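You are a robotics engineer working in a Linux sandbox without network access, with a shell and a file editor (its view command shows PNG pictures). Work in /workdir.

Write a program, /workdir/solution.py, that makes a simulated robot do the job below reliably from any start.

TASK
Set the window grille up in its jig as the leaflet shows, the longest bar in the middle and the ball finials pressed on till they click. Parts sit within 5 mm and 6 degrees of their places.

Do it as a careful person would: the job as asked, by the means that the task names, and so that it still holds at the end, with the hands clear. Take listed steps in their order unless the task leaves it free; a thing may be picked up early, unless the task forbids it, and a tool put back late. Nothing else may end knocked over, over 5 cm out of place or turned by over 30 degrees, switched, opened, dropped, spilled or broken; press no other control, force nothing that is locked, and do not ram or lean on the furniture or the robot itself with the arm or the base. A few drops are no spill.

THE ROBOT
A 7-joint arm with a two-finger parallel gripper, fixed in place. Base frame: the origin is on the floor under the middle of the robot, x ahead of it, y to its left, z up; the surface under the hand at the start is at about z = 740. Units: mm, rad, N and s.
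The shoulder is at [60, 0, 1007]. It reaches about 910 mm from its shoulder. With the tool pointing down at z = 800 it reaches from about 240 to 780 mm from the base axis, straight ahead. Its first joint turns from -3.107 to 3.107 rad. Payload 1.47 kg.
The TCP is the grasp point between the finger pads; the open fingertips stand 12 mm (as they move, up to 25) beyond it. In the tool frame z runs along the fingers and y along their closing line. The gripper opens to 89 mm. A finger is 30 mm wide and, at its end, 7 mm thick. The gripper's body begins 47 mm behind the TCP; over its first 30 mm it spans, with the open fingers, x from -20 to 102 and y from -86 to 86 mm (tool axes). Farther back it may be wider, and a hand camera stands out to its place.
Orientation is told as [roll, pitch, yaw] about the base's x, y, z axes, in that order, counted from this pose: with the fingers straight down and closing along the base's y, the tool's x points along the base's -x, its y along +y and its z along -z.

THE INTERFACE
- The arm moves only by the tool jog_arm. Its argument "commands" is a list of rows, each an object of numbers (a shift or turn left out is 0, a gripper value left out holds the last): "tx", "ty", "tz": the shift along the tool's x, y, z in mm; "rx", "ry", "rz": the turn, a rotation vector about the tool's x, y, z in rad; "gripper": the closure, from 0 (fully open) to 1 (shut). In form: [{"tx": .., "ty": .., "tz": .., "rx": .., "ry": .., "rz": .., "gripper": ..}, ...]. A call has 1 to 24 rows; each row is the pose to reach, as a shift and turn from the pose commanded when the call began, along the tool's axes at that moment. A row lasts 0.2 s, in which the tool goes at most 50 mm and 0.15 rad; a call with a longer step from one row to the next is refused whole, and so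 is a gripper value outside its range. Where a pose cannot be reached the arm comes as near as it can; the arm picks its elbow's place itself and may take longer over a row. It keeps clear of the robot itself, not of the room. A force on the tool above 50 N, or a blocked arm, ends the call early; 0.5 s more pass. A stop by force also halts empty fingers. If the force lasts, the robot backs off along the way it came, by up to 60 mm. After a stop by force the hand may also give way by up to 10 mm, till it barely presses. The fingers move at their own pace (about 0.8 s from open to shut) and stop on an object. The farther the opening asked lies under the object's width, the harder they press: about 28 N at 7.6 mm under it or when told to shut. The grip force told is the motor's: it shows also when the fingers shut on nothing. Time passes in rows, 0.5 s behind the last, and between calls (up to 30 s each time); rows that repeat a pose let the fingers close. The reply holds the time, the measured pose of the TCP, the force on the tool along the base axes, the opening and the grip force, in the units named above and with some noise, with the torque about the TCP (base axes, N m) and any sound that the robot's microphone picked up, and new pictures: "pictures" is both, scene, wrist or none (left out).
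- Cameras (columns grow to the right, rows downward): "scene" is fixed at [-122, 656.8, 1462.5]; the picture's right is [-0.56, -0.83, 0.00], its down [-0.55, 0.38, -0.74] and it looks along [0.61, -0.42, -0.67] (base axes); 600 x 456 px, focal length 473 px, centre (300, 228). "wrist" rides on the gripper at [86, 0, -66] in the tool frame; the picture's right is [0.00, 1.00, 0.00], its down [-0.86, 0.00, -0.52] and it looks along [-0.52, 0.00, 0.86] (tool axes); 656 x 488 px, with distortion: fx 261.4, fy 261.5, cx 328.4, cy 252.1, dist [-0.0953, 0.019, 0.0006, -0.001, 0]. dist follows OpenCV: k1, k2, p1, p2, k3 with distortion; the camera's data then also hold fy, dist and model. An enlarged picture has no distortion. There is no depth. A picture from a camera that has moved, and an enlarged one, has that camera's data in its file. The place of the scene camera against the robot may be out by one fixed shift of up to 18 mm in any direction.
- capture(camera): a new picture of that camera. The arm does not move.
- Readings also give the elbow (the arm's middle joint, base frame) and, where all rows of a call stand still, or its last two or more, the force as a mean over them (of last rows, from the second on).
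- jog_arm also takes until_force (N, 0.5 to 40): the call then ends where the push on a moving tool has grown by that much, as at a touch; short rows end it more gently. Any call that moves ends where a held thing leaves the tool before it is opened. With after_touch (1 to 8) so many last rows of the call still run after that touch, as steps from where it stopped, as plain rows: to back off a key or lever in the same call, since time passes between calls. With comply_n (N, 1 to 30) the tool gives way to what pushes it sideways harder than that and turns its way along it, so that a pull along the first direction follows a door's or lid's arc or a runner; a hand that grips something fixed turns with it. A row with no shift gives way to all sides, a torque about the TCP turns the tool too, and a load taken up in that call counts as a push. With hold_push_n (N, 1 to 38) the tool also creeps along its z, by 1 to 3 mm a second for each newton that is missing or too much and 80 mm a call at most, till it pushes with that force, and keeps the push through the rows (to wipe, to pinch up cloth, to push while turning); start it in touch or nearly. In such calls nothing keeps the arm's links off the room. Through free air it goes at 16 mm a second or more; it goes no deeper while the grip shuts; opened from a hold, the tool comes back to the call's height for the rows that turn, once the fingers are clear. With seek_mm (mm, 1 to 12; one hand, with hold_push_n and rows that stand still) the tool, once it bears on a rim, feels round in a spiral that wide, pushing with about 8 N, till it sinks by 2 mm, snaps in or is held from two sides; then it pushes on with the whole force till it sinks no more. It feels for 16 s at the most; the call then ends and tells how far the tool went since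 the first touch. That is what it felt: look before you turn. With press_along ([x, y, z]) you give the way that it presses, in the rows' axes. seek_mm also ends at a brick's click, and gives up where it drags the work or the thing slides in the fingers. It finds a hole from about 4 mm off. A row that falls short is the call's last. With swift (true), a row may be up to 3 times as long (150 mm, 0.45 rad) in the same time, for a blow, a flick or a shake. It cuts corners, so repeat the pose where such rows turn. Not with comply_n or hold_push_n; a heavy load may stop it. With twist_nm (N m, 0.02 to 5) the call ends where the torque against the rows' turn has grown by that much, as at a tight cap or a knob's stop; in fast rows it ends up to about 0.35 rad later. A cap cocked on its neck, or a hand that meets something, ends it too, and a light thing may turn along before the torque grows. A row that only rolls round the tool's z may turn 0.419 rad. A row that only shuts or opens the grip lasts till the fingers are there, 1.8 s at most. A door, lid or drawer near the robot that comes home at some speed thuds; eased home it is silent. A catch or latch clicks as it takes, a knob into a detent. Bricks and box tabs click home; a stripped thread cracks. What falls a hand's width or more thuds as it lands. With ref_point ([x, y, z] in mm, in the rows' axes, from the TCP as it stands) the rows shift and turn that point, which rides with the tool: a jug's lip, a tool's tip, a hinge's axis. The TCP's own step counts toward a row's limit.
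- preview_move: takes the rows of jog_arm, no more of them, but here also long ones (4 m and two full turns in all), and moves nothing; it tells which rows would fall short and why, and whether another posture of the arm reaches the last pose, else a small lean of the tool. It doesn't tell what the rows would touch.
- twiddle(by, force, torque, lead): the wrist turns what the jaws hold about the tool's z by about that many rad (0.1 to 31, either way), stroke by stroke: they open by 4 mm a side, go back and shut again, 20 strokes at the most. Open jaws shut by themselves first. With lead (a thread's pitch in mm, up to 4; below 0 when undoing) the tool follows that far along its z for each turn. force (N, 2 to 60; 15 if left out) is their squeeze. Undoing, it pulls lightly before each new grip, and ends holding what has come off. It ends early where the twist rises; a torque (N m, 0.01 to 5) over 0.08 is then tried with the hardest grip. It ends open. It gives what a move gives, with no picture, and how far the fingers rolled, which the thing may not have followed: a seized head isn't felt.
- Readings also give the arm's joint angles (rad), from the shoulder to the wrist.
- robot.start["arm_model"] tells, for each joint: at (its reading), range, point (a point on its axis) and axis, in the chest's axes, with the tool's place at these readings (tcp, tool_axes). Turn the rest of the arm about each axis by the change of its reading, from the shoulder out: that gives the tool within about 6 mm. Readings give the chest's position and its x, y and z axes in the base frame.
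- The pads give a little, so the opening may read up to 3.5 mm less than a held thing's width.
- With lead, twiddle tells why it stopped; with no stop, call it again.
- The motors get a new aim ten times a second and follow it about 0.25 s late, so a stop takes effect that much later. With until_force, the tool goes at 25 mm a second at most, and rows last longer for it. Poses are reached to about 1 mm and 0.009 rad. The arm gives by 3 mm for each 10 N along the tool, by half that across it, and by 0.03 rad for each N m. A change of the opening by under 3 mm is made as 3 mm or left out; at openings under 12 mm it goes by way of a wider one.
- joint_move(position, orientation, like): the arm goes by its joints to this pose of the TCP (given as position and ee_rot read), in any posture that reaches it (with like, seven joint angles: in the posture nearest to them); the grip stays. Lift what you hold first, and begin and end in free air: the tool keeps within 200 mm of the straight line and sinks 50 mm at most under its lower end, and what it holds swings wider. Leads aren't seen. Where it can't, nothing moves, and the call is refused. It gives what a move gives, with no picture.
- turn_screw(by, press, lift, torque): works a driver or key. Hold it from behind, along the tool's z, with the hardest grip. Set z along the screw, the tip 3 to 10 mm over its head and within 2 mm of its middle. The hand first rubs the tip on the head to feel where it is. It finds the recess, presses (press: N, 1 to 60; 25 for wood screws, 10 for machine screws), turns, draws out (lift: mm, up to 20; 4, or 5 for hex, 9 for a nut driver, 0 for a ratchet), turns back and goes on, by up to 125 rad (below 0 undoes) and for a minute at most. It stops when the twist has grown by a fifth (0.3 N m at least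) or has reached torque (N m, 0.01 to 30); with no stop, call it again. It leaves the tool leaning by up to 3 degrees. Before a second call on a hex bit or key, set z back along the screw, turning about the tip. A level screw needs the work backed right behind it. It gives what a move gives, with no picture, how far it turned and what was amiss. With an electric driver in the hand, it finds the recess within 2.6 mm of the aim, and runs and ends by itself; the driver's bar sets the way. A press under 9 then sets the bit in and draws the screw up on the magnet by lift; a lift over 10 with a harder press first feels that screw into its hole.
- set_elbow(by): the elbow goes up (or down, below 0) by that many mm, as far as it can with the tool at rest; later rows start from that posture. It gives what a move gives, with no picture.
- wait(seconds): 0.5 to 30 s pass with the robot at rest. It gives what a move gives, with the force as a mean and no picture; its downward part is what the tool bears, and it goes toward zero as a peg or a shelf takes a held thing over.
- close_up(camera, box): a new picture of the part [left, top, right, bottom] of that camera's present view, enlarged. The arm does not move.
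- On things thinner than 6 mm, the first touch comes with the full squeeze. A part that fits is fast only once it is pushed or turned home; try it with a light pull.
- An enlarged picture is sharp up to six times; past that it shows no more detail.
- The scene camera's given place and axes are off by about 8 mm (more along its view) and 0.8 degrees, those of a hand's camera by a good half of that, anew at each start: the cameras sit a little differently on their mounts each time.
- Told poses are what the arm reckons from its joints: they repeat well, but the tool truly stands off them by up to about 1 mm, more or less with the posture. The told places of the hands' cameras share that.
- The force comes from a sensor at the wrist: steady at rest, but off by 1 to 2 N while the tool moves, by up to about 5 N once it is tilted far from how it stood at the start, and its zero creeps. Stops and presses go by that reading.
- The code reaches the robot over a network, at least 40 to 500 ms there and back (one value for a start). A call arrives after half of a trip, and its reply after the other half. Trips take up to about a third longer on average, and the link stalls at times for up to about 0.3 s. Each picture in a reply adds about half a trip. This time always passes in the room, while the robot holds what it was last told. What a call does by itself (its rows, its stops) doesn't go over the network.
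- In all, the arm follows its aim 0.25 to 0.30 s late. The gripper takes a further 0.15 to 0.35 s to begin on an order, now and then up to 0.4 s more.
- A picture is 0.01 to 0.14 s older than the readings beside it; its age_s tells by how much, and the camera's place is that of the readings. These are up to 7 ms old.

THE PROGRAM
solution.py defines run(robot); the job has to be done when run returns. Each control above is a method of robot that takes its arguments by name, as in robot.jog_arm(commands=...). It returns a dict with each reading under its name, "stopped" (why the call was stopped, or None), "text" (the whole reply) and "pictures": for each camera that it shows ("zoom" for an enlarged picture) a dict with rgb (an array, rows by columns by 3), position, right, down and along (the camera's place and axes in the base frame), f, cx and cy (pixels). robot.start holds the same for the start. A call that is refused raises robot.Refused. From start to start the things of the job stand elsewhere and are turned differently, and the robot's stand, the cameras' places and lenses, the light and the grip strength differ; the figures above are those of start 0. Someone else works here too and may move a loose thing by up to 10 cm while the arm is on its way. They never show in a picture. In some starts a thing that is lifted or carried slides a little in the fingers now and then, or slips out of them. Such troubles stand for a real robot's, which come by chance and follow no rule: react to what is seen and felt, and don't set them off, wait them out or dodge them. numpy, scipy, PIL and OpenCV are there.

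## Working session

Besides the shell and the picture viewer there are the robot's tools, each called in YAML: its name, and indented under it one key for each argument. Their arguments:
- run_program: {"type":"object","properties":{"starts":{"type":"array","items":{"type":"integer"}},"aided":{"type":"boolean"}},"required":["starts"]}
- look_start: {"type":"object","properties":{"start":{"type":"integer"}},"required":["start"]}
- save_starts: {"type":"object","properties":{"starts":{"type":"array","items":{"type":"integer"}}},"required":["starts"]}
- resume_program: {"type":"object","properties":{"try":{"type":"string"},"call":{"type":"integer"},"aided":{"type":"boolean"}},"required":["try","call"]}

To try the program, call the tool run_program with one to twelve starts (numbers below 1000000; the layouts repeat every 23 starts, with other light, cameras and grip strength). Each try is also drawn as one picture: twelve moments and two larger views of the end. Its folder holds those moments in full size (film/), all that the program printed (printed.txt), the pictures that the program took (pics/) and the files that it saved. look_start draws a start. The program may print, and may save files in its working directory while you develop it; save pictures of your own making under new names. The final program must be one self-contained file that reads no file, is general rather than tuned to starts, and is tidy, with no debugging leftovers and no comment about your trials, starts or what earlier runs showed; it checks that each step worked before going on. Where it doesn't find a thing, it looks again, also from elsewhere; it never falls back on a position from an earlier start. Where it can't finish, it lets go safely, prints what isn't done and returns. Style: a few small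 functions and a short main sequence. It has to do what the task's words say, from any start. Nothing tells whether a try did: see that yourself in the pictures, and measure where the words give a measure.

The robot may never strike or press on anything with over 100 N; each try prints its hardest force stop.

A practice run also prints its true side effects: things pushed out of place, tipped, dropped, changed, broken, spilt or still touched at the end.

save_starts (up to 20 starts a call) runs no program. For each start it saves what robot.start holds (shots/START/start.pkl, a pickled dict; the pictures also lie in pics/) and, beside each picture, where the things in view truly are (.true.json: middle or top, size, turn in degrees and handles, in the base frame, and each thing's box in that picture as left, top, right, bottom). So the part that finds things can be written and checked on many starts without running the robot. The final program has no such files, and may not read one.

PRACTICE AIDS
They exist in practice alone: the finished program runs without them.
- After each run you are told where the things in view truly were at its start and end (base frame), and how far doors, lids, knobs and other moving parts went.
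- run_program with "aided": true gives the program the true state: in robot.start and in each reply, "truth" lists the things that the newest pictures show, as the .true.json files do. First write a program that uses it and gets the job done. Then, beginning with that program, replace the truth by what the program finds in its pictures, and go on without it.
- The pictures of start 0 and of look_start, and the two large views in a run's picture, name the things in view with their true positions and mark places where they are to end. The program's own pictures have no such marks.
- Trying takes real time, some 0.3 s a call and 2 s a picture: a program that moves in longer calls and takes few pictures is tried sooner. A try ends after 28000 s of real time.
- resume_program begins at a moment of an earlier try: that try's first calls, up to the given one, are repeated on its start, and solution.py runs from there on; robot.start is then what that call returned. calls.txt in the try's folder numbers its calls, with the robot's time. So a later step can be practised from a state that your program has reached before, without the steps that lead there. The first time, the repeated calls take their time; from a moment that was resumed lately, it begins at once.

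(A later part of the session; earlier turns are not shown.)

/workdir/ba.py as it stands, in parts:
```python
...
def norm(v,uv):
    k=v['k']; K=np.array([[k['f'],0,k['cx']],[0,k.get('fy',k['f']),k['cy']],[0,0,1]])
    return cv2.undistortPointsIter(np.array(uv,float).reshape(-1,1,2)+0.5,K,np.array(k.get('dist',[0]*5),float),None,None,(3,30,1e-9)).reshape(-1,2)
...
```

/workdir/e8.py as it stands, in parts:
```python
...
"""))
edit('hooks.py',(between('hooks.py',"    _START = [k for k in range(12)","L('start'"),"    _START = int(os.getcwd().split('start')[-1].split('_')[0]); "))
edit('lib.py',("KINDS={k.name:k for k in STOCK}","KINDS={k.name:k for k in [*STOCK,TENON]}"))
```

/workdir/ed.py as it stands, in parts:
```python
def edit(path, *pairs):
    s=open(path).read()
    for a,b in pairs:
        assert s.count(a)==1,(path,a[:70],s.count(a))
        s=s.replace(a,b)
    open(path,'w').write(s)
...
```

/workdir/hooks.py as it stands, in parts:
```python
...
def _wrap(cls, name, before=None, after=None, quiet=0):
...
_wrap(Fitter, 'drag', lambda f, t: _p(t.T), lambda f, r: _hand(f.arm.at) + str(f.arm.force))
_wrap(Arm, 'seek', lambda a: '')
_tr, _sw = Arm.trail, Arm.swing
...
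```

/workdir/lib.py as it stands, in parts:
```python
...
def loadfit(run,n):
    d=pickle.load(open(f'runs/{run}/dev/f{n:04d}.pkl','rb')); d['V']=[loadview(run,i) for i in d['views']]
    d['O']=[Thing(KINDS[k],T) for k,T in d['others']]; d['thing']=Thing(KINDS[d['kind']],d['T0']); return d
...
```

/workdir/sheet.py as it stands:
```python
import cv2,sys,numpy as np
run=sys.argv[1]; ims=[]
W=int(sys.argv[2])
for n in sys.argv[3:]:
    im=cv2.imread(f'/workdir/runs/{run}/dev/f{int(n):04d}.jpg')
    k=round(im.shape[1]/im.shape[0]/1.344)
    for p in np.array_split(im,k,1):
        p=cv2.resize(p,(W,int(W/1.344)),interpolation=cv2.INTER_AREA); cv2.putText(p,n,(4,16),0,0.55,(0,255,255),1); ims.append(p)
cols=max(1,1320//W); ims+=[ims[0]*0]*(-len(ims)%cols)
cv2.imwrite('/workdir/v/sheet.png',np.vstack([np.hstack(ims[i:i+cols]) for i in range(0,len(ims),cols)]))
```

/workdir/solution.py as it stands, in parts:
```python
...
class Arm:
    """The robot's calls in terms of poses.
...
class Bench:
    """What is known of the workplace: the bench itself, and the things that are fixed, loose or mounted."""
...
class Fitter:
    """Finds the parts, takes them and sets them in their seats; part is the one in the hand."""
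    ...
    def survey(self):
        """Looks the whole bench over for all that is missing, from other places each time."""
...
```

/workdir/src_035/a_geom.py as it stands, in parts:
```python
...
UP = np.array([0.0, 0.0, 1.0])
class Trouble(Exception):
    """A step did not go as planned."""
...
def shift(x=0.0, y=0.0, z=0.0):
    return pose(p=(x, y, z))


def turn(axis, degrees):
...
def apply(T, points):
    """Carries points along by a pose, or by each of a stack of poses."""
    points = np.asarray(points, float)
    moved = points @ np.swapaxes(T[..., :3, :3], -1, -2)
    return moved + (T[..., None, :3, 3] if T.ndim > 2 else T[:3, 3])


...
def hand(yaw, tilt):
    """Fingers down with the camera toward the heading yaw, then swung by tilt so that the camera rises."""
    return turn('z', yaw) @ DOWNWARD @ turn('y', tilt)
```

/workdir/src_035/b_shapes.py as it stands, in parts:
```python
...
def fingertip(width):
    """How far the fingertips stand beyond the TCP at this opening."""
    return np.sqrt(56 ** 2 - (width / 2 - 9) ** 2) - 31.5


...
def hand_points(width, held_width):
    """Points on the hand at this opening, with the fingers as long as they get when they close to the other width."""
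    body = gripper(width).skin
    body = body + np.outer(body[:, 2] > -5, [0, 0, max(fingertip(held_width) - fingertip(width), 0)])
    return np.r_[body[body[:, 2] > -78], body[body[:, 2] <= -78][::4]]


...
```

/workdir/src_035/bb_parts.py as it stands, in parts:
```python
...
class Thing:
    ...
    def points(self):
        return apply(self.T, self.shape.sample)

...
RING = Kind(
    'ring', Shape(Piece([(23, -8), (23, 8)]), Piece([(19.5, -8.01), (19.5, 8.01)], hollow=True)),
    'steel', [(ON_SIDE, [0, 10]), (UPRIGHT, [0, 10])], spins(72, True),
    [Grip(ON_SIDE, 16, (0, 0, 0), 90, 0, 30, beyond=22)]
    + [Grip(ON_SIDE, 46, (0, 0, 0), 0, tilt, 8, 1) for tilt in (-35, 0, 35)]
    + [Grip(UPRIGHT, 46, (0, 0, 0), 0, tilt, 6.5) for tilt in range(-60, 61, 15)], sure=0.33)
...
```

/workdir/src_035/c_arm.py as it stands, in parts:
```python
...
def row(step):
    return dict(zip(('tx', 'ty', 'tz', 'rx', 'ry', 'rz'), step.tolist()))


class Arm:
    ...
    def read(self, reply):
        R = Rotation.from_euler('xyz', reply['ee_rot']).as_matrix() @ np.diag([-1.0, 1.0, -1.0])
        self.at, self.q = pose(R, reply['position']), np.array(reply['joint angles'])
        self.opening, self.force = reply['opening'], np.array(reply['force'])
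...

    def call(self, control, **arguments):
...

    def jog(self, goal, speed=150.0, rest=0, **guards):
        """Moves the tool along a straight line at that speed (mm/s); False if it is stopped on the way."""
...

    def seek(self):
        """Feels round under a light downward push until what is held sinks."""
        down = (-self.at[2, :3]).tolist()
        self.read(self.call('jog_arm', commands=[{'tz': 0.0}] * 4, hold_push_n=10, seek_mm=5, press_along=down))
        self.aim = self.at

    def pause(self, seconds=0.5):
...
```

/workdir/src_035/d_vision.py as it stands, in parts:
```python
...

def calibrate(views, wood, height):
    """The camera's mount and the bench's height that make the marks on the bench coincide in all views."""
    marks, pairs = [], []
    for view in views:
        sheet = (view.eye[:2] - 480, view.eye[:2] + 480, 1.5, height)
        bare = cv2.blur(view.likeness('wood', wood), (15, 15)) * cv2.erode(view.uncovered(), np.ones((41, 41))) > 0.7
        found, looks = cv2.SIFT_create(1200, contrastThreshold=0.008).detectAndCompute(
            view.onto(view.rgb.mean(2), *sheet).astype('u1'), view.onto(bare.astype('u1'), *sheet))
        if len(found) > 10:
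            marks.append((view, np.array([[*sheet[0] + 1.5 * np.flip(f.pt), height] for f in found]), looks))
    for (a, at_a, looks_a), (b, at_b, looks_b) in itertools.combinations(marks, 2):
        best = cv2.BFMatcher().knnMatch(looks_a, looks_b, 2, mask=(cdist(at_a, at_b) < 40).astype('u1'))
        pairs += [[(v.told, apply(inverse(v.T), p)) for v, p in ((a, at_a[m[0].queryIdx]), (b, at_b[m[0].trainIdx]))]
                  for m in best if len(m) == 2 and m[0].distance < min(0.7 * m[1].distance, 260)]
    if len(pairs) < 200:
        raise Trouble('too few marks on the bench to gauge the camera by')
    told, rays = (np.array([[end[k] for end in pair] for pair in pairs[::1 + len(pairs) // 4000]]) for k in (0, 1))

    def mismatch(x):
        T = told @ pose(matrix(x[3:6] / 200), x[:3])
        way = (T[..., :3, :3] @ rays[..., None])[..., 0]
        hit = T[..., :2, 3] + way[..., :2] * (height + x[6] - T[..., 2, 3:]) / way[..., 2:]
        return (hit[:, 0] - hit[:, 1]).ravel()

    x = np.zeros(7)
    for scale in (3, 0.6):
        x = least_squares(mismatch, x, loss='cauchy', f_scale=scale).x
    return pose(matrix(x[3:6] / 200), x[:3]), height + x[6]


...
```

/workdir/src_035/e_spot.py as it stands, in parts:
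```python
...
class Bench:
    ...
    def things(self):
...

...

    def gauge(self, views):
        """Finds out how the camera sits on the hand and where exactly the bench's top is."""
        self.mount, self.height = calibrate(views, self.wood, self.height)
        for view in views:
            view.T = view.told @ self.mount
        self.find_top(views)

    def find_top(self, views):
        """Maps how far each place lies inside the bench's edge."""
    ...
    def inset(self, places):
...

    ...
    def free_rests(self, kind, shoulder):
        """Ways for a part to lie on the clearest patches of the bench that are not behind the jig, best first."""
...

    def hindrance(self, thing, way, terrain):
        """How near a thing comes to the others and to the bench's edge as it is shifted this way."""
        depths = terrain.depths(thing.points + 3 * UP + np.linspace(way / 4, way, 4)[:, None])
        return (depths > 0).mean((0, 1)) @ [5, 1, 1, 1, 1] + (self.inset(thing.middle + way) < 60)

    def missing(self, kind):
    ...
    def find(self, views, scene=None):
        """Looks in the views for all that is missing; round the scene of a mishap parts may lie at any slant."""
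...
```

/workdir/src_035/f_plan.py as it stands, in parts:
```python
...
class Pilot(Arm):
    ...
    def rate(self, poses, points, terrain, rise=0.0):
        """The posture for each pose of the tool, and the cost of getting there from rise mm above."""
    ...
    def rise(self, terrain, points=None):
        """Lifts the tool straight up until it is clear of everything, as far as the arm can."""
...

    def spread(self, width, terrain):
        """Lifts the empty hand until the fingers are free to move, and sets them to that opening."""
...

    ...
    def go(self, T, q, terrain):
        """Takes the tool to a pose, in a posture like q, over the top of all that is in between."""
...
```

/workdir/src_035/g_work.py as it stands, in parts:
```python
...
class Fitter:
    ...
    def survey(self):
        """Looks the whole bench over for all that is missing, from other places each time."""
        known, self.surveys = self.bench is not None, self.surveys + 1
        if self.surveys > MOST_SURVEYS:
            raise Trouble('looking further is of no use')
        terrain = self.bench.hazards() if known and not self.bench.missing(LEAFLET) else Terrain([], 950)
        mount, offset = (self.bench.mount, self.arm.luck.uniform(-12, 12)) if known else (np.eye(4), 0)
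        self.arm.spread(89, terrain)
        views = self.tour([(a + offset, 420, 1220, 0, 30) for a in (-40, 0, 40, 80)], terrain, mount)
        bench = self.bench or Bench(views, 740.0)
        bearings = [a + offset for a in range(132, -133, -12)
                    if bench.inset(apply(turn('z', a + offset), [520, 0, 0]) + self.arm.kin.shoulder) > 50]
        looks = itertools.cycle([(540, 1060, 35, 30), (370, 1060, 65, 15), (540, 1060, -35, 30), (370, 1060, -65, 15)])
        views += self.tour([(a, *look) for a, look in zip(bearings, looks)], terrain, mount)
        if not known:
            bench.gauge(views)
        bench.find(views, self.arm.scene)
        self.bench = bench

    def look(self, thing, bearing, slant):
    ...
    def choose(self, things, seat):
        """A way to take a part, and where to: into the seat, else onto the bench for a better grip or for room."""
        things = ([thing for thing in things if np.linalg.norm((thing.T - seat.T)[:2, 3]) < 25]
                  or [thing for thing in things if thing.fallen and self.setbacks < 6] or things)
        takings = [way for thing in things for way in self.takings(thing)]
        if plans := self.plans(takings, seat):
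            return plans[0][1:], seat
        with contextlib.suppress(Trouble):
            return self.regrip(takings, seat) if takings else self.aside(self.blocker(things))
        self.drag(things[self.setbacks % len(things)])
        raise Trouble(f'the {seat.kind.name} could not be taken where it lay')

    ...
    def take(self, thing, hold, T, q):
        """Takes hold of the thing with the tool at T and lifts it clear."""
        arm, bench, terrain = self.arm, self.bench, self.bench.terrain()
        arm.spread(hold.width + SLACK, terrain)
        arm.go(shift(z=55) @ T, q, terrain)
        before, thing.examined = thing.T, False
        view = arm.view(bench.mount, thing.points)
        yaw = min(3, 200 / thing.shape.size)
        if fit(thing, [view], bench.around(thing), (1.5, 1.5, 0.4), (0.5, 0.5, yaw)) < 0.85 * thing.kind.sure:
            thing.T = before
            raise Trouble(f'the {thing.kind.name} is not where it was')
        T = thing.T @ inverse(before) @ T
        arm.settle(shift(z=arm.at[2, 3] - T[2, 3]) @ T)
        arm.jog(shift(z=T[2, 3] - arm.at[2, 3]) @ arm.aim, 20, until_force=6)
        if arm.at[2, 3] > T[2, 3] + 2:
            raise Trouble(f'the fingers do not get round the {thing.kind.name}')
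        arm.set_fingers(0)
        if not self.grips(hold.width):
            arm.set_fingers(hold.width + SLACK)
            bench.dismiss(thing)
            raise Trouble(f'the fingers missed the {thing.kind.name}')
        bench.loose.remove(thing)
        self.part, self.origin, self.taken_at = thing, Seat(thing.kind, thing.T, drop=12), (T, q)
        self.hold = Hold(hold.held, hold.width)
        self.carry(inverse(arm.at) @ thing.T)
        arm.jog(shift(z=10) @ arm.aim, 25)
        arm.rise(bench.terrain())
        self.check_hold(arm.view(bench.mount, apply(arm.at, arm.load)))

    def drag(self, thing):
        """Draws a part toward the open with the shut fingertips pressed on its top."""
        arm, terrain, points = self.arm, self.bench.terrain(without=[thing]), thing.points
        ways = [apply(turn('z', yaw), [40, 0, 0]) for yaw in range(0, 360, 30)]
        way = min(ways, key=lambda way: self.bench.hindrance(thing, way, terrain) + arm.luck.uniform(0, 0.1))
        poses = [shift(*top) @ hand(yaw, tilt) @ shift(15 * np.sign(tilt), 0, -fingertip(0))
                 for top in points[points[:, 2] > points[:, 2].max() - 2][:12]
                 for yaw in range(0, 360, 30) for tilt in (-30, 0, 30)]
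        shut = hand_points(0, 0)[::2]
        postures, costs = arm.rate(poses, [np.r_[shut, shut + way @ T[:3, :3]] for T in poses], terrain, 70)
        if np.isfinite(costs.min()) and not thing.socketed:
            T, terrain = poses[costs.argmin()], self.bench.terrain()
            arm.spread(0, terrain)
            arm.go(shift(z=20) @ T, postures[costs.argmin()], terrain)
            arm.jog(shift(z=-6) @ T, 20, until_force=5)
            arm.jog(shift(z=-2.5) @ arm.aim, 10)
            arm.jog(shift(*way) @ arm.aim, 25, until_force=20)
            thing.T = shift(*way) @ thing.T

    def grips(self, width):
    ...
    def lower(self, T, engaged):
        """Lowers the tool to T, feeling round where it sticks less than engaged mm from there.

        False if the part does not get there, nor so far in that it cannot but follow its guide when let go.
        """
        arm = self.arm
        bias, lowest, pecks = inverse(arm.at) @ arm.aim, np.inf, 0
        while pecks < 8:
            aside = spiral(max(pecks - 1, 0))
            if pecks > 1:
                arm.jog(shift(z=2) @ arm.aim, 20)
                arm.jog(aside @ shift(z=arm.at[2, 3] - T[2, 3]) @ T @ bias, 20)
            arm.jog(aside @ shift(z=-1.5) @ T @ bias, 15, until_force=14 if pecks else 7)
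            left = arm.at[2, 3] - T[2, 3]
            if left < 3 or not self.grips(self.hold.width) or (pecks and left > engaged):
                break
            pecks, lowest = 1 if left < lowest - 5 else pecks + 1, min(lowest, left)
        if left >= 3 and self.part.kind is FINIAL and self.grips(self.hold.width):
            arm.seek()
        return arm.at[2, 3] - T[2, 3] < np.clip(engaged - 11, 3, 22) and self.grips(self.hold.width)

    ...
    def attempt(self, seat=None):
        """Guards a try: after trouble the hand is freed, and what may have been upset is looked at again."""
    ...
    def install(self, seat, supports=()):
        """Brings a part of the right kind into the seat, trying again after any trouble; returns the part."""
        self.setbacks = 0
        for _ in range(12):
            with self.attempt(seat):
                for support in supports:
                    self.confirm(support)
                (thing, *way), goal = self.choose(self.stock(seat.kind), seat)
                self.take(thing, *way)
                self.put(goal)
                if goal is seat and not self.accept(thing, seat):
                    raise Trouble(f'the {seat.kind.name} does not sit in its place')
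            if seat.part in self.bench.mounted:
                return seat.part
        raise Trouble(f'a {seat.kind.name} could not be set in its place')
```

View /workdir/runs/035_start57/film/11_4722s.png

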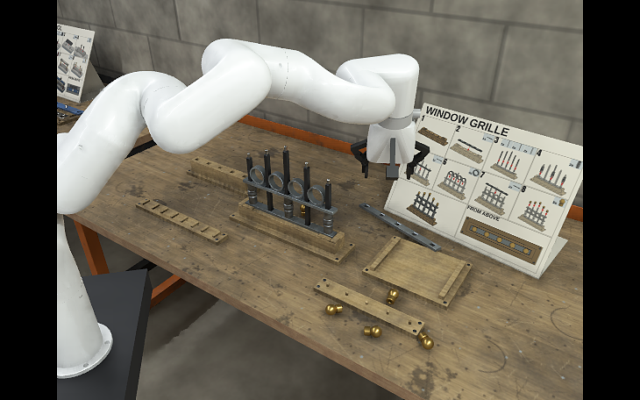

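View /workdir/runs/035_start58/film.png

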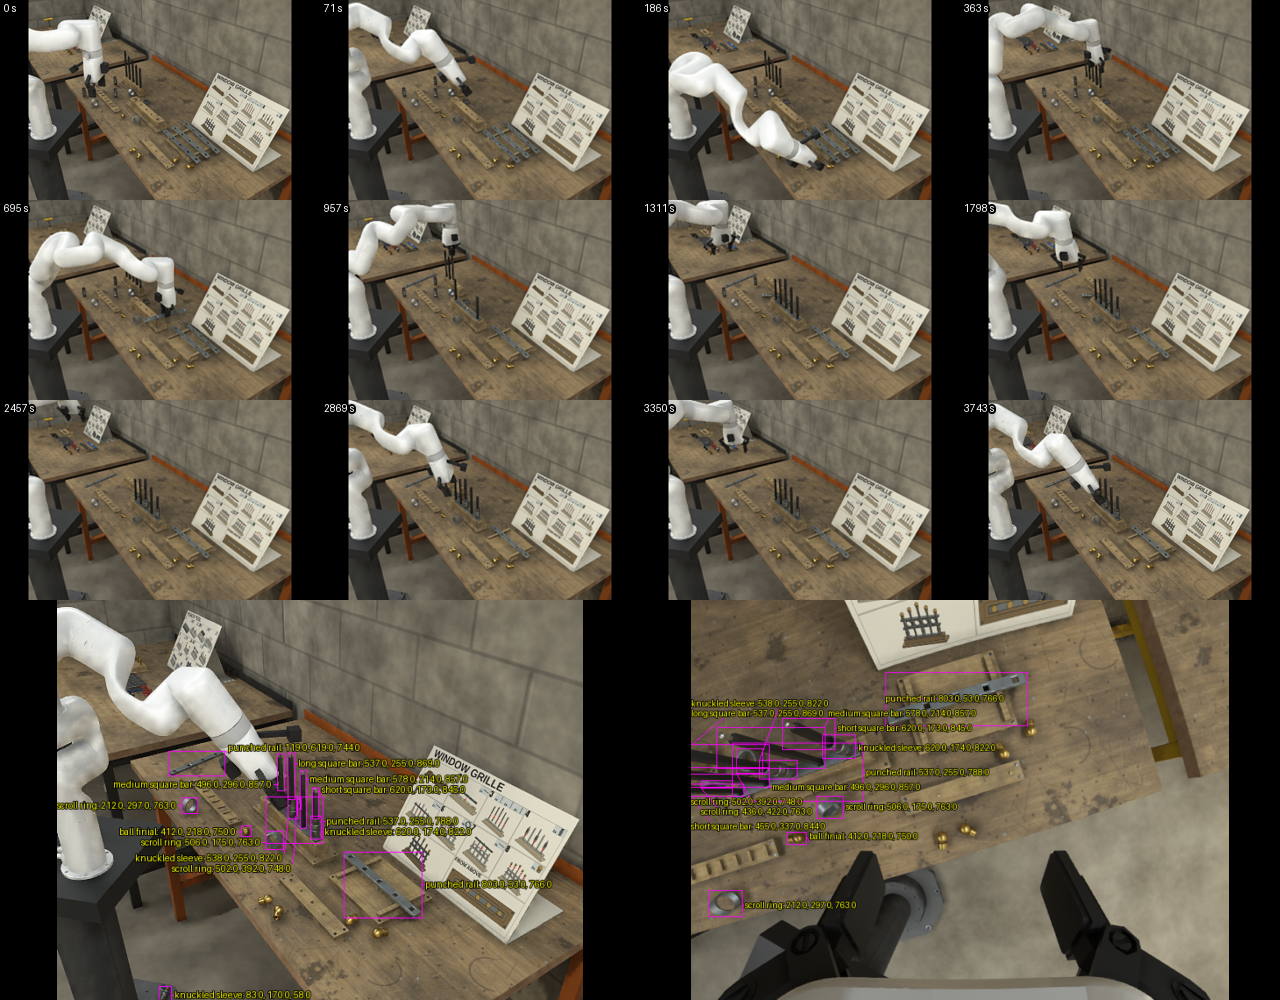

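```bash
cd /workdir && export OMP_NUM_THREADS=1 && ls runs/035_start57/dev/s*.pkl | tail -3; grep -n "drag\|examine rail" runs/035_start57/dev/log.txt | tail -50 | cut -c1-150; python sheet.py 035_start57 440 170 182; cat > t81.py <<'E'
from lib import *
for n in (170,182):
    d=loadfit('035_start57',n); print(d['T'])
E
python t81.py
```

```text
runs/035_start57/dev/s1162.pkl
runs/035_start57/dev/s1328.pkl
runs/035_start57/dev/start.pkl
36: 111    215   42  examine rail [-330.1    9.8   25.9]
40: 123    242   47  examine rail [-327.8  -32.4   25.3]
44: 135    268   52  examine rail [-329.4  -90.    24.7]
105: 314    628   93  examine rail rack [-329.9  -45.5   -0.1]
532:1424   2659  257    examine rail [-298.  -115.2   21.6]
538:1482   2757  269    examine rail [-298.6 -115.    21.7]
562:1507   2808  280   drag [-300.2 -117.9   16.9]
564:1515   2826  281   drag -> [-373.1  -62.3   56.2] yaw -165 tilt 30[-0.8  1.6  0. ]
579:1558   2913  300    examine rail [-261.6 -128.3   16.8]
604:1585   2970  311   drag [-286.  -123.6   15.3]
606:1593   2988  312   drag -> [-314.  -103.4   47.9] yaw -165 tilt 30[-0.2  2.1  4.2]
629:1663   3140  343    examine rail [-247.3 -133.9   15.2]
653:1692   3198  354   drag [-249.6 -136.8   15.9]
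654:1700   3214  355   drag -> [-348.7  -87.7   48. ] yaw -165 tilt 30[-2.4  4.7  7. ]
665:1731   3273  367    examine rail [-288.3 -126.4   16. ]
690:1758   3328  378   drag [-283.  -136.3   13.5]
691:1766   3345  379   drag -> [-326.8  -62.1   46.4] yaw -165 tilt 30[-0.3  1.2  0.4]
706:1810   3433  396    examine rail [-244.4 -125.9   13.6]
731:1837   3485  405   drag [-254.2 -144.4   21.7]
732:1844   3501  405   drag -> [-380.5  -44.1   67.9] yaw -165 tilt 30[0.1 1.1 0.5]
755:1914   3651  435    examine rail [-282.4 -116.1   21.9]
761:1971   3750  446    examine rail [-277.3 -132.9   20. ]
785:1998   3802  456   drag [-280.2 -136.2   13.7]
786:2006   3820  456   drag -> [-334.8  -59.2   46.4] yaw -165 tilt 30[-0.1 -0.4  2.6]
801:2050   3909  475    examine rail [-241.5 -125.9   13.8]
826:2077   3961  484   drag [-262.5 -136.3   14.1]
827:2087   3983  485   drag -> [-368.3  -43.5   48.4] yaw -75 tilt 30[-1.8  3.   4.4]
842:2127   4064  502    examine rail [-290.8 -108.    14.4]
867:2153   4113  509   drag [-298.2 -103.9   16.5]
868:2163   4134  510   drag -> [-338.2 -105.8   48.1] yaw -75 tilt 30[-1.4 -1.5  4.1]
891:2231   4281  541    examine rail [-287.8 -142.5   16.2]
916:2260   4334  547   drag [-282.7 -133.4   14.8]
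917:2268   4351  548   drag -> [-341.  -113.8   49.7] yaw -165 tilt 30[ 1.5 -0.8  7.1]
924:2285   4380  553    examine rail [-254.4 -161.6   14.6]
949:2312   4430  559   drag [-248.3 -151.4   11.8]
951:2320   4446  560   drag -> [-298.3 -123.2   46.8] yaw -165 tilt 30[-0.6  0.8  2. ]
958:2336   4474  566    examine rail [-209.7 -161.8   11.7]
983:2363   4523  571   drag [-205.3 -165.6    8.5]
985:2372   4544  572   drag -> [-236.5 -149.1   43.1] yaw -75 tilt 30[-1.9 -0.5  2. ]
1008:2440   4691  600    examine rail [-166.7 -176.     8.4]
[[  0.23   0.96   0.14 797.97]
 [ -0.97   0.21   0.12 160.26]
 [  0.09  -0.16   0.98 757.67]
 [  0.     0.     0.     1.  ]]
[[  0.19   0.98   0.04 791.91]
 [ -0.98   0.19   0.01 174.31]
 [  0.    -0.04   1.   756.12]
 [  0.     0.     0.     1.  ]]
```

View /workdir/v/sheet.png

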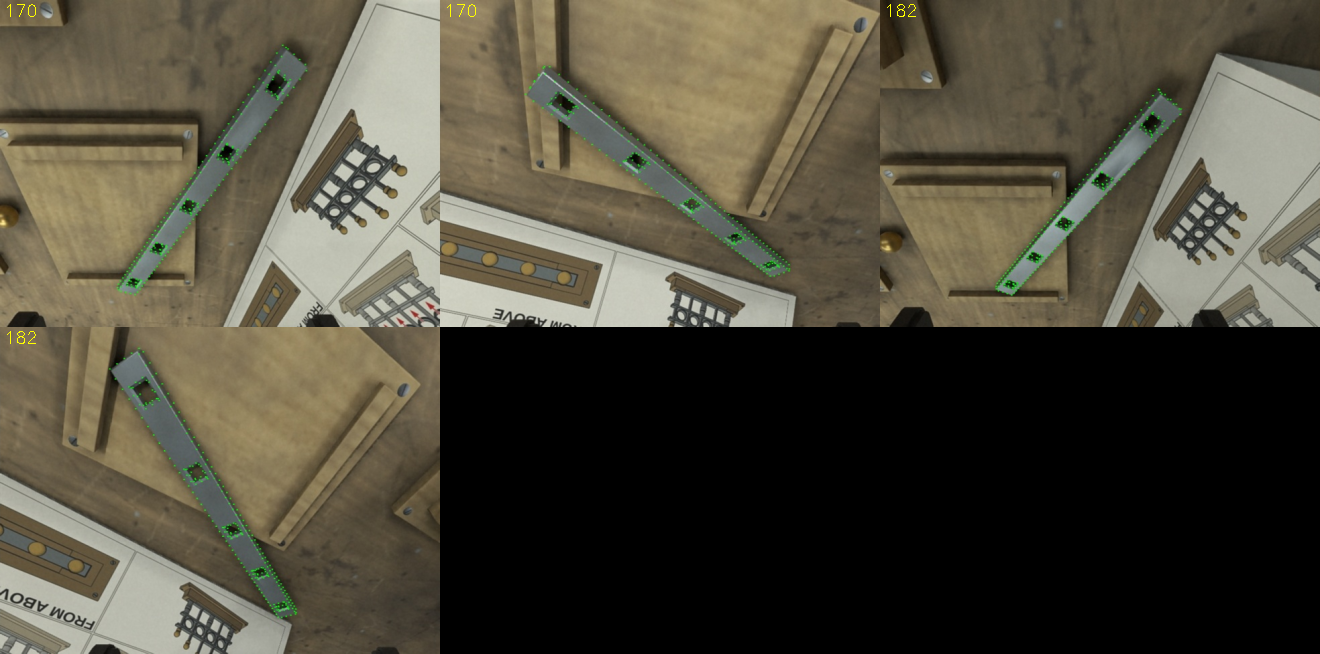

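```bash
cd /workdir && cat ed.py && cat > e11.py <<'E'
from ed import *
edit(D,
('''def calibrate(views, wood, height):
    """The camera's mount and the bench's height that make the marks on the bench coincide in all views."""''',
'''def calibrate(views, wood, height, felt):
    """The camera's mount and the bench's height, unless it is felt, that make the bench's marks coincide in all views."""'''),
('''(height + x[6] - T[..., 2, 3:])''','''(height + sum(x[6:]) - T[..., 2, 3:])'''),
('''    x = np.zeros(7)
''','''    x = np.zeros(6 if felt else 7)
'''),
('''x[:3]), height + x[6]''','''x[:3]), height + sum(x[6:])'''))
edit(E,
('''    def gauge(self, views):
        """Finds out how the camera sits on the hand and where exactly the bench's top is."""
        self.mount, self.height = calibrate(views, self.wood, self.height)
        for view in views:
            view.T = view.told @ self.mount
        self.find_top(views)
''','''    def gauge(self, views, felt=None):
        """Finds out how the camera sits on the hand and where exactly the bench's top is, and what stands on it."""
        self.mount, self.height = calibrate(views, self.wood, felt or self.height, felt)
        self.fixtures, self.loose = [], []
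        for view in views:
            view.T = view.told @ self.mount
        self.find_top(views)
        self.find(views)
'''),
('''    def hindrance(self, thing, way, terrain):
        """How near a thing comes to the others and to the bench's edge as it is shifted this way."""
        depths = terrain.depths(thing.points + 3 * UP + np.linspace(way / 4, way, 4)[:, None])
        return (depths > 0).mean((0, 1)) @ [5, 1, 1, 1, 1] + (self.inset(thing.middle + way) < 60)
''','''    def hindrance(self, thing, way, terrain, shoulder):
        """How near a thing comes to the others, the bench's edge and the end of the arm's reach if shifted this way."""
        depths, goal = terrain.depths(thing.points + 3 * UP + np.linspace(way / 4, way, 4)[:, None]), thing.middle + way
        beyond = max(np.linalg.norm((goal - shoulder)[:2]) - 660, 0)
        return (depths > 0).mean((0, 1)) @ [5, 1, 1, 1, 1] + (self.inset(goal) < 60) + beyond / 20
'''))
edit(A,
('''    def seek(self):
        """Feels round under a light downward push until what is held sinks."""
        down = (-self.at[2, :3]).tolist()
        self.read(self.call('jog_arm', commands=[{'tz': 0.0}] * 4, hold_push_n=10, seek_mm=5, press_along=down))
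        self.aim = self.at
''','''    def rub(self, way, **guards):
        """Moves the tool that far while it keeps up a light downward push."""
        rows = [row(np.r_[step @ self.aim[:3, :3], 0, 0, 0]) for step in np.linspace(0 * UP, way, 16)]
        self.read(self.call('jog_arm', commands=rows, hold_push_n=10, press_along=(-self.at[2, :3]).tolist(), **guards))
        self.aim = self.at
'''))
edit(G,
('''        if not known:
            bench.gauge(views)
        bench.find(views, self.arm.scene)
        self.bench = bench
''','''        if known:
            return bench.find(views, self.arm.scene)
        bench.gauge(views)
        self.bench = bench
        with contextlib.suppress(Trouble):
            bench.gauge(views, self.feel_bench())

    def touch(self, spots, tilts, terrain, way=0 * UP):
        """Sets the shut fingertips lightly on one of the spots, from which they can go that way; False if they miss."""
        arm, shut = self.arm, hand_points(0, 0)[::2]
        poses = [shift(*spot + 2 * UP) @ hand(yaw, tilt) @ shift(15 * np.sign(tilt), 0, -fingertip(0))
                 for spot in spots for yaw in range(0, 360, 30) for tilt in tilts]
        postures, costs = arm.rate(poses, [np.r_[shut, shut + way @ T[:3, :3]] for T in poses], terrain, 70)
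        if not np.isfinite(costs.min()):
            return False
        arm.spread(0, self.bench.terrain())
        arm.go(shift(z=18) @ poses[costs.argmin()], postures[costs.argmin()], self.bench.terrain())
        return not arm.jog(shift(z=-28) @ arm.aim, 10, until_force=4)

    def feel_bench(self):
        """The bench's height as the fingertips feel it on a clear patch."""
        spots = [rest.foot for rest in self.bench.free_rests(RING, self.arm.kin.shoulder)[:12]]
        touched, felt = self.touch(spots, [0], self.bench.terrain()), self.arm.at[2, 3] - fingertip(0)
        self.arm.rise(self.bench.terrain())
        self.arm.scene = None
        if not touched or abs(felt - self.bench.height) > 7:
            raise Trouble('the bench is not felt where it is seen')
        return felt
'''),
('''        arm, terrain, points = self.arm, self.bench.terrain(without=[thing]), thing.points
        ways = [apply(turn('z', yaw), [40, 0, 0]) for yaw in range(0, 360, 30)]
        way = min(ways, key=lambda way: self.bench.hindrance(thing, way, terrain) + arm.luck.uniform(0, 0.1))
        poses = [shift(*top) @ hand(yaw, tilt) @ shift(15 * np.sign(tilt), 0, -fingertip(0))
                 for top in points[points[:, 2] > points[:, 2].max() - 2][:12]
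                 for yaw in range(0, 360, 30) for tilt in (-30, 0, 30)]
        shut = hand_points(0, 0)[::2]
        postures, costs = arm.rate(poses, [np.r_[shut, shut + way @ T[:3, :3]] for T in poses], terrain, 70)
        if np.isfinite(costs.min()) and not thing.socketed:
            T, terrain = poses[costs.argmin()], self.bench.terrain()
            arm.spread(0, terrain)
            arm.go(shift(z=20) @ T, postures[costs.argmin()], terrain)
            arm.jog(shift(z=-6) @ T, 20, until_force=5)
            arm.jog(shift(z=-2.5) @ arm.aim, 10)
            arm.jog(shift(*way) @ arm.aim, 25, until_force=20)
            thing.T = shift(*way) @ thing.T
''','''        arm, terrain, points = self.arm, self.bench.terrain(without=[thing]), thing.points
        ways = [apply(turn('z', yaw), [40, 0, 0]) for yaw in range(0, 360, 30)]
        way = min(ways, key=lambda way: self.bench.hindrance(thing, way, terrain, arm.kin.shoulder)
                  + arm.luck.uniform(0, 0.1 * self.setbacks))
        for radius in (30, 80, np.inf):
            near = points[np.linalg.norm(points - thing.middle, axis=1) < radius]
            if self.touch(near[near[:, 2] > near[:, 2].max() - 2][:12], (-45, -25, 0, 25, 45), terrain, way):
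                arm.rub(way, until_force=20)
                thing.T = shift(*way) @ thing.T
                return
'''),
('''        self.drag(things[self.setbacks % len(things)])
''','''        if not (thing := things[self.setbacks % len(things)]).socketed:
            self.drag(thing)
'''),
('''            arm.seek()
''','''            arm.rub(0 * UP, seek_mm=5)
'''),
('''T[2, 3] + 2:
            raise Trouble(f'the fingers do not get round''','''T[2, 3] + 3.5:
            raise Trouble(f'the fingers do not get round'''),
('''        for _ in range(12):
            with self.attempt(seat):''','''        for _ in range(18):
            with self.attempt(seat):'''))
E
python e11.py && awk 'length>120{print FILENAME": "FNR}' src/*.py
```

```text
def edit(path, *pairs):
    s=open(path).read()
    for a,b in pairs:
        assert s.count(a)==1,(path,a[:70],s.count(a))
        s=s.replace(a,b)
    open(path,'w').write(s)
def between(path,a,b):
    s=open(path).read(); i=s.index(a); return s[i:s.index(b,i)] if b else s[i:]
G,P,E,D,A,B,S,H=['src/'+n+'.py' for n in 'g_work f_plan e_spot d_vision c_arm bb_parts b_shapes h_main'.split()]
src/d_vision.py: 109
```

```bash
cd /workdir && cat > e12.py <<'E'
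from ed import *
edit(D,('''"""The camera's mount and the bench's height, unless it is felt, that make the bench's marks coincide in all views."""''','''"""The camera's mount and the bench's height (if not felt) that make the bench's marks coincide in all views."""'''))
edit(A,('''        rows = [row(np.r_[step @ self.aim[:3, :3], 0, 0, 0]) for step in np.linspace(0 * UP, way, 16)]
''','''        steps = np.linspace(0 * UP, way @ self.aim[:3, :3], 4 + int(np.linalg.norm(way) / 4))
        rows = [row(np.r_[step, 0, 0, 0]) for step in steps]
'''))
edit('hooks.py',("_wrap(Arm, 'seek', lambda a: '')","""_wrap(Arm, 'rub', lambda a, w, **k: f'{w} {k} {a.at[:3,3]}', lambda a, r: f'{a.at[:3,3]} F {a.force}')
_wrap(Fitter, 'feel_bench', lambda f: f'seen {f.bench.height:.1f} mount {f.bench.mount[:3,3]}', lambda f, r: f'{r:.1f}')
_wrap(Bench, 'gauge', None, lambda b, r: f'{b.height:.1f} mount {b.mount[:3,3]}')"""))
E
python e12.py && awk 'length>120{print FILENAME": "FNR}' src/*.py; cat build.sh; cat > x_feel.py <<'E'


def run(robot):
    f = Fitter(robot)
    b0 = Bench.gauge
    def g(s, views, felt=None):
        if felt: print('felt', round(felt, 1)); s.find = lambda v: None
        b0(s, views, felt); print('gauge', round(s.height, 1), s.mount[:3, 3].round(1))
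    Bench.gauge = g
    j = Arm.jog
    def jog(a, *x, **k):
        r = j(a, *x, **k)
        if k: print(a.text[:400].replace('\n', ' | '))
        return r
    Arm.jog = jog
    f.survey()
E
./build.sh x_feel.py; tail -5 solution.py
```

```text
#!/bin/bash
# usage: build.sh [extra dev files]
cd /workdir; export LC_ALL=C
cat src/*.py "$@" > solution.py && python solution.py && wc -l solution.py
1827 solution.py
        r = j(a, *x, **k)
        if k: print(a.text[:400].replace('\n', ' | '))
        return r
    Arm.jog = jog
    f.survey()
```

run_program:
  starts: [46,45,52,20]
  aided: true

```text
start 46: the program ran to its end; ended at 110 s after 56 calls; force stops 0; side effects: none; picture: runs/036_start46/film.png
truly, at the start (base frame, mm): punched rail middle [764.0, 9.0, 766.0], turned -46.0 degrees; punched rail middle [802.0, 47.0, 766.0], turned -46.0 degrees; punched rail middle [841.0, 92.0, 766.0], turned -45.0 degrees; short square bar middle [443.0, 484.0, 844.0], turned -45.0 degrees; medium square bar middle [341.0, 586.0, 857.0], turned -45.0 degrees; long square bar middle [307.0, 619.0, 869.0], turned -45.0 degrees; medium square bar middle [375.0, 552.0, 857.0], turned -45.0 degrees; short square bar middle [409.0, 518.0, 844.0], turned -45.0 degrees; knuckled sleeve middle [472.0, 512.0, 770.0], turned 99.0 degrees; knuckled sleeve middle [594.0, 313.0, 770.0], turned 32.0 degrees; knuckled sleeve middle [477.0, 143.0, 770.0], turned -172.0 degrees; scroll ring middle [237.0, 559.0, 763.0], turned -65.0 degrees; scroll ring middle [334.0, 338.0, 763.0], turned 146.0 degrees; scroll ring middle [551.0, 523.0, 763.0], turned 19.0 degrees; scroll ring middle [257.0, 254.0, 763.0], turned 78.0 degrees; ball finial middle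 [388.0, 139.0, 750.0], turned 171.0 degrees
truly, at the end (base frame, mm): punched rail middle [764.0, 9.0, 766.0], turned -46.0 degrees; punched rail middle [802.0, 47.0, 766.0], turned -46.0 degrees; punched rail middle [841.0, 92.0, 766.0], turned -45.0 degrees; short square bar middle [443.0, 484.0, 844.0], turned -45.0 degrees; medium square bar middle [341.0, 586.0, 857.0], turned -45.0 degrees; long square bar middle [307.0, 619.0, 869.0], turned -45.0 degrees; medium square bar middle [375.0, 552.0, 857.0], turned -45.0 degrees; short square bar middle [409.0, 518.0, 844.0], turned -45.0 degrees; knuckled sleeve middle [472.0, 512.0, 770.0], turned 99.0 degrees; knuckled sleeve middle [594.0, 313.0, 770.0], turned 32.0 degrees; knuckled sleeve middle [477.0, 143.0, 770.0], turned -172.0 degrees; scroll ring middle [237.0, 559.0, 763.0], turned -65.0 degrees; scroll ring middle [334.0, 338.0, 763.0], turned 146.0 degrees; scroll ring middle [551.0, 523.0, 763.0], turned 19.0 degrees; scroll ring middle [257.0, 254.0, 763.0], turned 78.0 degrees; ball finial middle [388.0, 139.0, 750.0], turned 171.0 degrees
gauge 735.9 [-1.6  0.4  8.3]
t: 107.9 | position: [19.5, 480.0, 763.6] | ee_rot: [-0.002, 0.002, -1.573] | force: [0.3, 0.2, 0.7] | moment: [-0.02, 0.05, 0.0] | opening: 0.0 | gripper_force: 22.7 | joint angles: [1.604, 0.382, 0.051, 2.201, -0.031, 0.559, 0.106] | elbow: [51.8, 157.9, 1259.0] | joints allow a turn about the tool's z of: [2.618, -3.84] | chest position: [0.0, 0.1, 1006.9] | chest axes: [[1.0, 0.0, 0.0], [0.0, 1.0, 0.0], [0.0, 0.0, 
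felt 739.8
gauge 739.8 [-1.5  1.6  5.1]

start 45: the program ran to its end; ended at 99 s after 57 calls; force stops 0; side effects: none; picture: runs/036_start45/film.png
truly, at the start (base frame, mm): punched rail middle [696.0, 93.0, 766.0], turned -44.0 degrees; punched rail middle [728.0, 124.0, 766.0], turned -44.0 degrees; punched rail middle [775.0, 164.0, 766.0], turned -44.0 degrees; short square bar middle [372.0, 554.0, 844.0], turned -45.0 degrees; medium square bar middle [270.0, 656.0, 857.0], turned -45.0 degrees; long square bar middle [236.0, 690.0, 869.0], turned -45.0 degrees; medium square bar middle [304.0, 622.0, 857.0], turned -45.0 degrees; short square bar middle [338.0, 588.0, 844.0], turned -45.0 degrees; knuckled sleeve middle [154.0, 352.0, 770.0], turned 127.0 degrees; knuckled sleeve middle [161.0, 646.0, 770.0], turned 99.0 degrees; knuckled sleeve middle [255.0, 256.0, 770.0], turned 55.0 degrees; scroll ring middle [381.0, 616.0, 763.0], turned 27.0 degrees; scroll ring middle [337.0, 484.0, 748.0], turned -132.0 degrees; scroll ring middle [483.0, 193.0, 763.0], turned 22.0 degrees; scroll ring middle [520.0, 354.0, 763.0], turned 162.0 degrees; ball finial middle [339.0, 361.0, 750.0], turned -65.0 degrees
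truly, at the end (base frame, mm): punched rail middle [696.0, 93.0, 766.0], turned -44.0 degrees; punched rail middle [728.0, 124.0, 766.0], turned -44.0 degrees; punched rail middle [775.0, 164.0, 766.0], turned -44.0 degrees; short square bar middle [372.0, 554.0, 844.0], turned -45.0 degrees; medium square bar middle [270.0, 656.0, 857.0], turned -45.0 degrees; long square bar middle [236.0, 690.0, 869.0], turned -45.0 degrees; medium square bar middle [304.0, 622.0, 857.0], turned -45.0 degrees; short square bar middle [338.0, 588.0, 844.0], turned -45.0 degrees; knuckled sleeve middle [154.0, 352.0, 770.0], turned 127.0 degrees; knuckled sleeve middle [161.0, 646.0, 770.0], turned 99.0 degrees; knuckled sleeve middle [255.0, 256.0, 770.0], turned 55.0 degrees; scroll ring middle [381.0, 616.0, 763.0], turned 27.0 degrees; scroll ring middle [337.0, 484.0, 748.0], turned -132.0 degrees; scroll ring middle [483.0, 193.0, 763.0], turned 22.0 degrees; scroll ring middle [520.0, 354.0, 763.0], turned 162.0 degrees; ball finial middle [339.0, 361.0, 750.0], turned -65.0 degrees
gauge 743.2 [3.  2.7 1.7]
t: 97.7 | position: [-19.4, 600.1, 764.7] | ee_rot: [0.0, -0.003, -1.571] | force: [0.1, -0.3, 0.5] | moment: [0.02, 0.02, 0.01] | opening: 0.0 | gripper_force: 22.5 | joint angles: [1.689, 0.71, 0.017, 1.634, -0.016, 0.803, 0.141] | elbow: [32.0, 228.9, 1195.2] | joints allow a turn about the tool's z of: [1.396, -3.665] | chest position: [-0.1, 0.1, 1006.9] | chest axes: [[1.0, 0.0, 0.0], [0.0, 1.0, 0.0], [0.0, 0.0, 
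felt 740.9
gauge 740.9 [2.9 2.3 3.6]

start 52: the program ran to its end; ended at 108 s after 64 calls; force stops 0; side effects: none; picture: runs/036_start52/film.png
truly, at the start (base frame, mm): punched rail middle [440.0, -481.0, 766.0], turned -90.0 degrees; punched rail middle [505.0, -480.0, 766.0], turned -90.0 degrees; punched rail middle [558.0, -483.0, 766.0], turned -84.0 degrees; short square bar middle [555.0, 79.0, 844.0], turned -90.0 degrees; medium square bar middle [555.0, 223.0, 857.0], turned -90.0 degrees; long square bar middle [555.0, 271.0, 869.0], turned -90.0 degrees; medium square bar middle [555.0, 175.0, 857.0], turned -90.0 degrees; short square bar middle [555.0, 127.0, 844.0], turned -90.0 degrees; knuckled sleeve middle [627.0, -12.0, 770.0], turned 55.0 degrees; knuckled sleeve middle [367.0, -114.0, 770.0], turned 73.0 degrees; knuckled sleeve middle [566.0, -244.0, 770.0], turned 86.0 degrees; scroll ring middle [396.0, 101.0, 763.0], turned -179.0 degrees; scroll ring middle [282.0, -166.0, 763.0], turned 33.0 degrees; scroll ring middle [378.0, -52.0, 748.0], turned -98.0 degrees; scroll ring middle [308.0, -97.0, 763.0], turned -51.0 degrees; ball finial middle [387.0, -209.0, 750.0], turned -97.0 degrees
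truly, at the end (base frame, mm): punched rail middle [440.0, -481.0, 766.0], turned -90.0 degrees; punched rail middle [505.0, -480.0, 766.0], turned -90.0 degrees; punched rail middle [558.0, -483.0, 766.0], turned -84.0 degrees; short square bar middle [555.0, 79.0, 844.0], turned -90.0 degrees; medium square bar middle [555.0, 223.0, 857.0], turned -90.0 degrees; long square bar middle [555.0, 271.0, 869.0], turned -90.0 degrees; medium square bar middle [555.0, 175.0, 857.0], turned -90.0 degrees; short square bar middle [555.0, 127.0, 844.0], turned -90.0 degrees; knuckled sleeve middle [627.0, -12.0, 770.0], turned 55.0 degrees; knuckled sleeve middle [367.0, -114.0, 770.0], turned 73.0 degrees; knuckled sleeve middle [566.0, -244.0, 770.0], turned 86.0 degrees; scroll ring middle [396.0, 101.0, 763.0], turned -179.0 degrees; scroll ring middle [282.0, -166.0, 763.0], turned 33.0 degrees; scroll ring middle [378.0, -52.0, 748.0], turned -98.0 degrees; scroll ring middle [308.0, -97.0, 763.0], turned -51.0 degrees; ball finial middle [387.0, -209.0, 750.0], turned -97.0 degrees
gauge 739.3 [ 1.  -2.7 13. ]
t: 106.7 | position: [320.2, 400.1, 764.2] | ee_rot: [0.0, 0.0, -2.094] | force: [-0.2, 0.7, 1.0] | moment: [-0.1, -0.05, 0.0] | opening: 0.0 | gripper_force: 22.9 | joint angles: [0.452, 0.433, 0.534, 2.203, -0.391, 0.595, 0.227] | elbow: [195.9, 95.9, 1254.2] | joints allow a turn about the tool's z of: [3.665, -3.665] | chest position: [0.1, -0.0, 1007.0] | chest axes: [[1.0, 0.0, 0.0], [0.0, 1.0, 0.0], [0.0, 0.0, 1
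felt 740.4
gauge 740.4 [ 1.  -2.3 12. ]

start 20: the program ran to its end; ended at 101 s after 55 calls; force stops 0; side effects: none; picture: runs/036_start20/film.png
truly, at the start (base frame, mm): punched rail middle [693.0, 85.0, 766.0], turned -45.0 degrees; punched rail middle [733.0, 131.0, 766.0], turned -47.0 degrees; punched rail middle [775.0, 173.0, 766.0], turned -43.0 degrees; short square bar middle [372.0, 554.0, 844.0], turned -45.0 degrees; medium square bar middle [270.0, 656.0, 857.0], turned -45.0 degrees; long square bar middle [236.0, 690.0, 869.0], turned -45.0 degrees; medium square bar middle [304.0, 622.0, 857.0], turned -45.0 degrees; short square bar middle [338.0, 588.0, 844.0], turned -45.0 degrees; knuckled sleeve middle [227.0, 586.0, 770.0], turned -105.0 degrees; knuckled sleeve middle [495.0, 654.0, 770.0], turned 31.0 degrees; knuckled sleeve middle [439.0, 474.0, 770.0], turned -116.0 degrees; scroll ring middle [184.0, 543.0, 763.0], turned -133.0 degrees; scroll ring middle [227.0, 299.0, 763.0], turned -170.0 degrees; scroll ring middle [240.0, 247.0, 763.0], turned 56.0 degrees; scroll ring middle [205.0, 528.0, 763.0], turned 109.0 degrees; ball finial middle [308.0, 363.0, 750.0], turned 15.0 degrees
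truly, at the end (base frame, mm): punched rail middle [733.0, 131.0, 766.0], turned -47.0 degrees; punched rail middle [775.0, 173.0, 766.0], turned -43.0 degrees; short square bar middle [372.0, 554.0, 844.0], turned -45.0 degrees; medium square bar middle [270.0, 656.0, 857.0], turned -45.0 degrees; long square bar middle [236.0, 690.0, 869.0], turned -45.0 degrees; medium square bar middle [304.0, 622.0, 857.0], turned -45.0 degrees; short square bar middle [338.0, 588.0, 844.0], turned -45.0 degrees; knuckled sleeve middle [227.0, 586.0, 770.0], turned -105.0 degrees; knuckled sleeve middle [495.0, 654.0, 770.0], turned 31.0 degrees; knuckled sleeve middle [439.0, 474.0, 770.0], turned -116.0 degrees; scroll ring middle [184.0, 543.0, 763.0], turned -133.0 degrees; scroll ring middle [227.0, 299.0, 763.0], turned -170.0 degrees; scroll ring middle [240.0, 247.0, 763.0], turned 56.0 degrees; scroll ring middle [205.0, 528.0, 763.0], turned 109.0 degrees; ball finial middle [308.0, 363.0, 750.0], turned 15.0 degrees; ball finial middle [471.0, 124.0, 750.0], turned -92.0 degrees
gauge 740.9 [ 1.1  0.8 -8.3]
t: 98.8 | position: [380.1, 199.7, 764.3] | ee_rot: [-0.004, 0.0, -2.62] | force: [-0.1, 0.1, 1.1] | moment: [-0.04, 0.03, 0.01] | opening: 0.0 | gripper_force: 22.1 | joint angles: [0.518, 0.127, 0.038, 2.588, -0.002, 0.426, 0.035] | elbow: [136.9, 45.9, 1291.2] | joints allow a turn about the tool's z of: [3.142, -3.142] | chest position: [-0.0, -0.1, 1006.9] | chest axes: [[1.0, 0.0, 0.0], [0.0, 1.0, 0.0], [0.0, 0.0
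felt 740.5
gauge 740.5 [ 1.1  0.7 -8. ]
```

```bash
cd /workdir && rm -rf runs/036_*/pics runs/03[345]_*/pics; cp runs/035_start57/dev/s1328.pkl runs/035_start57/dev/s1366.pkl; echo "035_start57 1366" > resume.txt; ./build.sh hooks.py; sed -n 1360,1370p runs/035_start57/calls.txt | cut -c1-120; df -h /workdir | tail -1
```

```text
1984 solution.py
1360 2558.1 s close_up
1361 2560.1 s jog_arm
1362 2562.9 s jog_arm
1363 2564.2 s wait
1364 2565.5 s wait
1365 2566.9 s wait
1366 2568.6 s jog_arm
1367 2570.3 s jog_arm
1368 2572.3 s joint_move
1369 2573.6 s wait
1370 2573.9 s close_up
/dev/vda        252G  5.8G   76G   8% /
```

resume_program:
  try: "035_start57"
  call: 1366

```text
start 57: the program ran to its end; ended at 3722 s after 684 calls; force stops 0; side effects: none; picture: runs/037_start57/film.png
truly, at the start (base frame, mm): punched rail middle [728.0, 50.0, 766.0], turned -45.0 degrees; punched rail middle [756.0, 81.0, 766.0], turned -45.0 degrees; punched rail middle [798.0, 120.0, 766.0], turned -41.0 degrees; short square bar middle [407.0, 519.0, 844.0], turned -45.0 degrees; medium square bar middle [305.0, 621.0, 857.0], turned -45.0 degrees; long square bar middle [271.0, 655.0, 869.0], turned -45.0 degrees; medium square bar middle [339.0, 587.0, 857.0], turned -45.0 degrees; short square bar middle [373.0, 553.0, 844.0], turned -45.0 degrees; knuckled sleeve middle [101.0, 390.0, 770.0], turned 174.0 degrees; knuckled sleeve middle [613.0, 415.0, 770.0], turned -130.0 degrees; knuckled sleeve middle [542.0, 425.0, 770.0], turned 73.0 degrees; scroll ring middle [385.0, 646.0, 763.0], turned -76.0 degrees; scroll ring middle [250.0, 248.0, 763.0], turned -136.0 degrees; scroll ring middle [432.0, 182.0, 763.0], turned 136.0 degrees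; scroll ring middle [216.0, 321.0, 763.0], turned -160.0 degrees; ball finial middle [555.0, 368.0, 750.0], turned -167.0 degrees
truly, at the end (base frame, mm): punched rail middle [502.0, 290.0, 788.0], turned -45.0 degrees; punched rail middle [502.0, 290.0, 856.0], turned 135.0 degrees; punched rail middle [503.0, 290.0, 910.0], turned -45.0 degrees; short square bar middle [584.0, 208.0, 845.0], turned -135.0 degrees; medium square bar middle [461.0, 331.0, 857.0], turned -136.0 degrees; long square bar middle [502.0, 290.0, 869.0], turned -45.0 degrees; medium square bar middle [543.0, 249.0, 857.0], turned -135.0 degrees; short square bar middle [420.0, 372.0, 844.0], turned -135.0 degrees; knuckled sleeve middle [585.0, 209.0, 822.0], turned 48.0 degrees; knuckled sleeve middle [503.0, 290.0, 822.0], turned -31.0 degrees; knuckled sleeve middle [421.0, 373.0, 822.0], turned -162.0 degrees; scroll ring middle [440.0, 352.0, 883.0], turned -45.0 degrees; scroll ring middle [564.0, 229.0, 883.0], turned 135.0 degrees; scroll ring middle [482.0, 311.0, 883.0], turned -45.0 degrees; scroll ring middle [524.0, 269.0, 883.0], turned 135.0 degrees; ball finial middle [461.0, 331.0, 966.0], turned 54.0 degrees
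Trying again: the rail is not where it was.
Trying again: the rail could not be taken where it lay.
Trying again: the finial has slipped out.
Trying again: a move was cut short.
Trying again: there is no free way for the arm.
```

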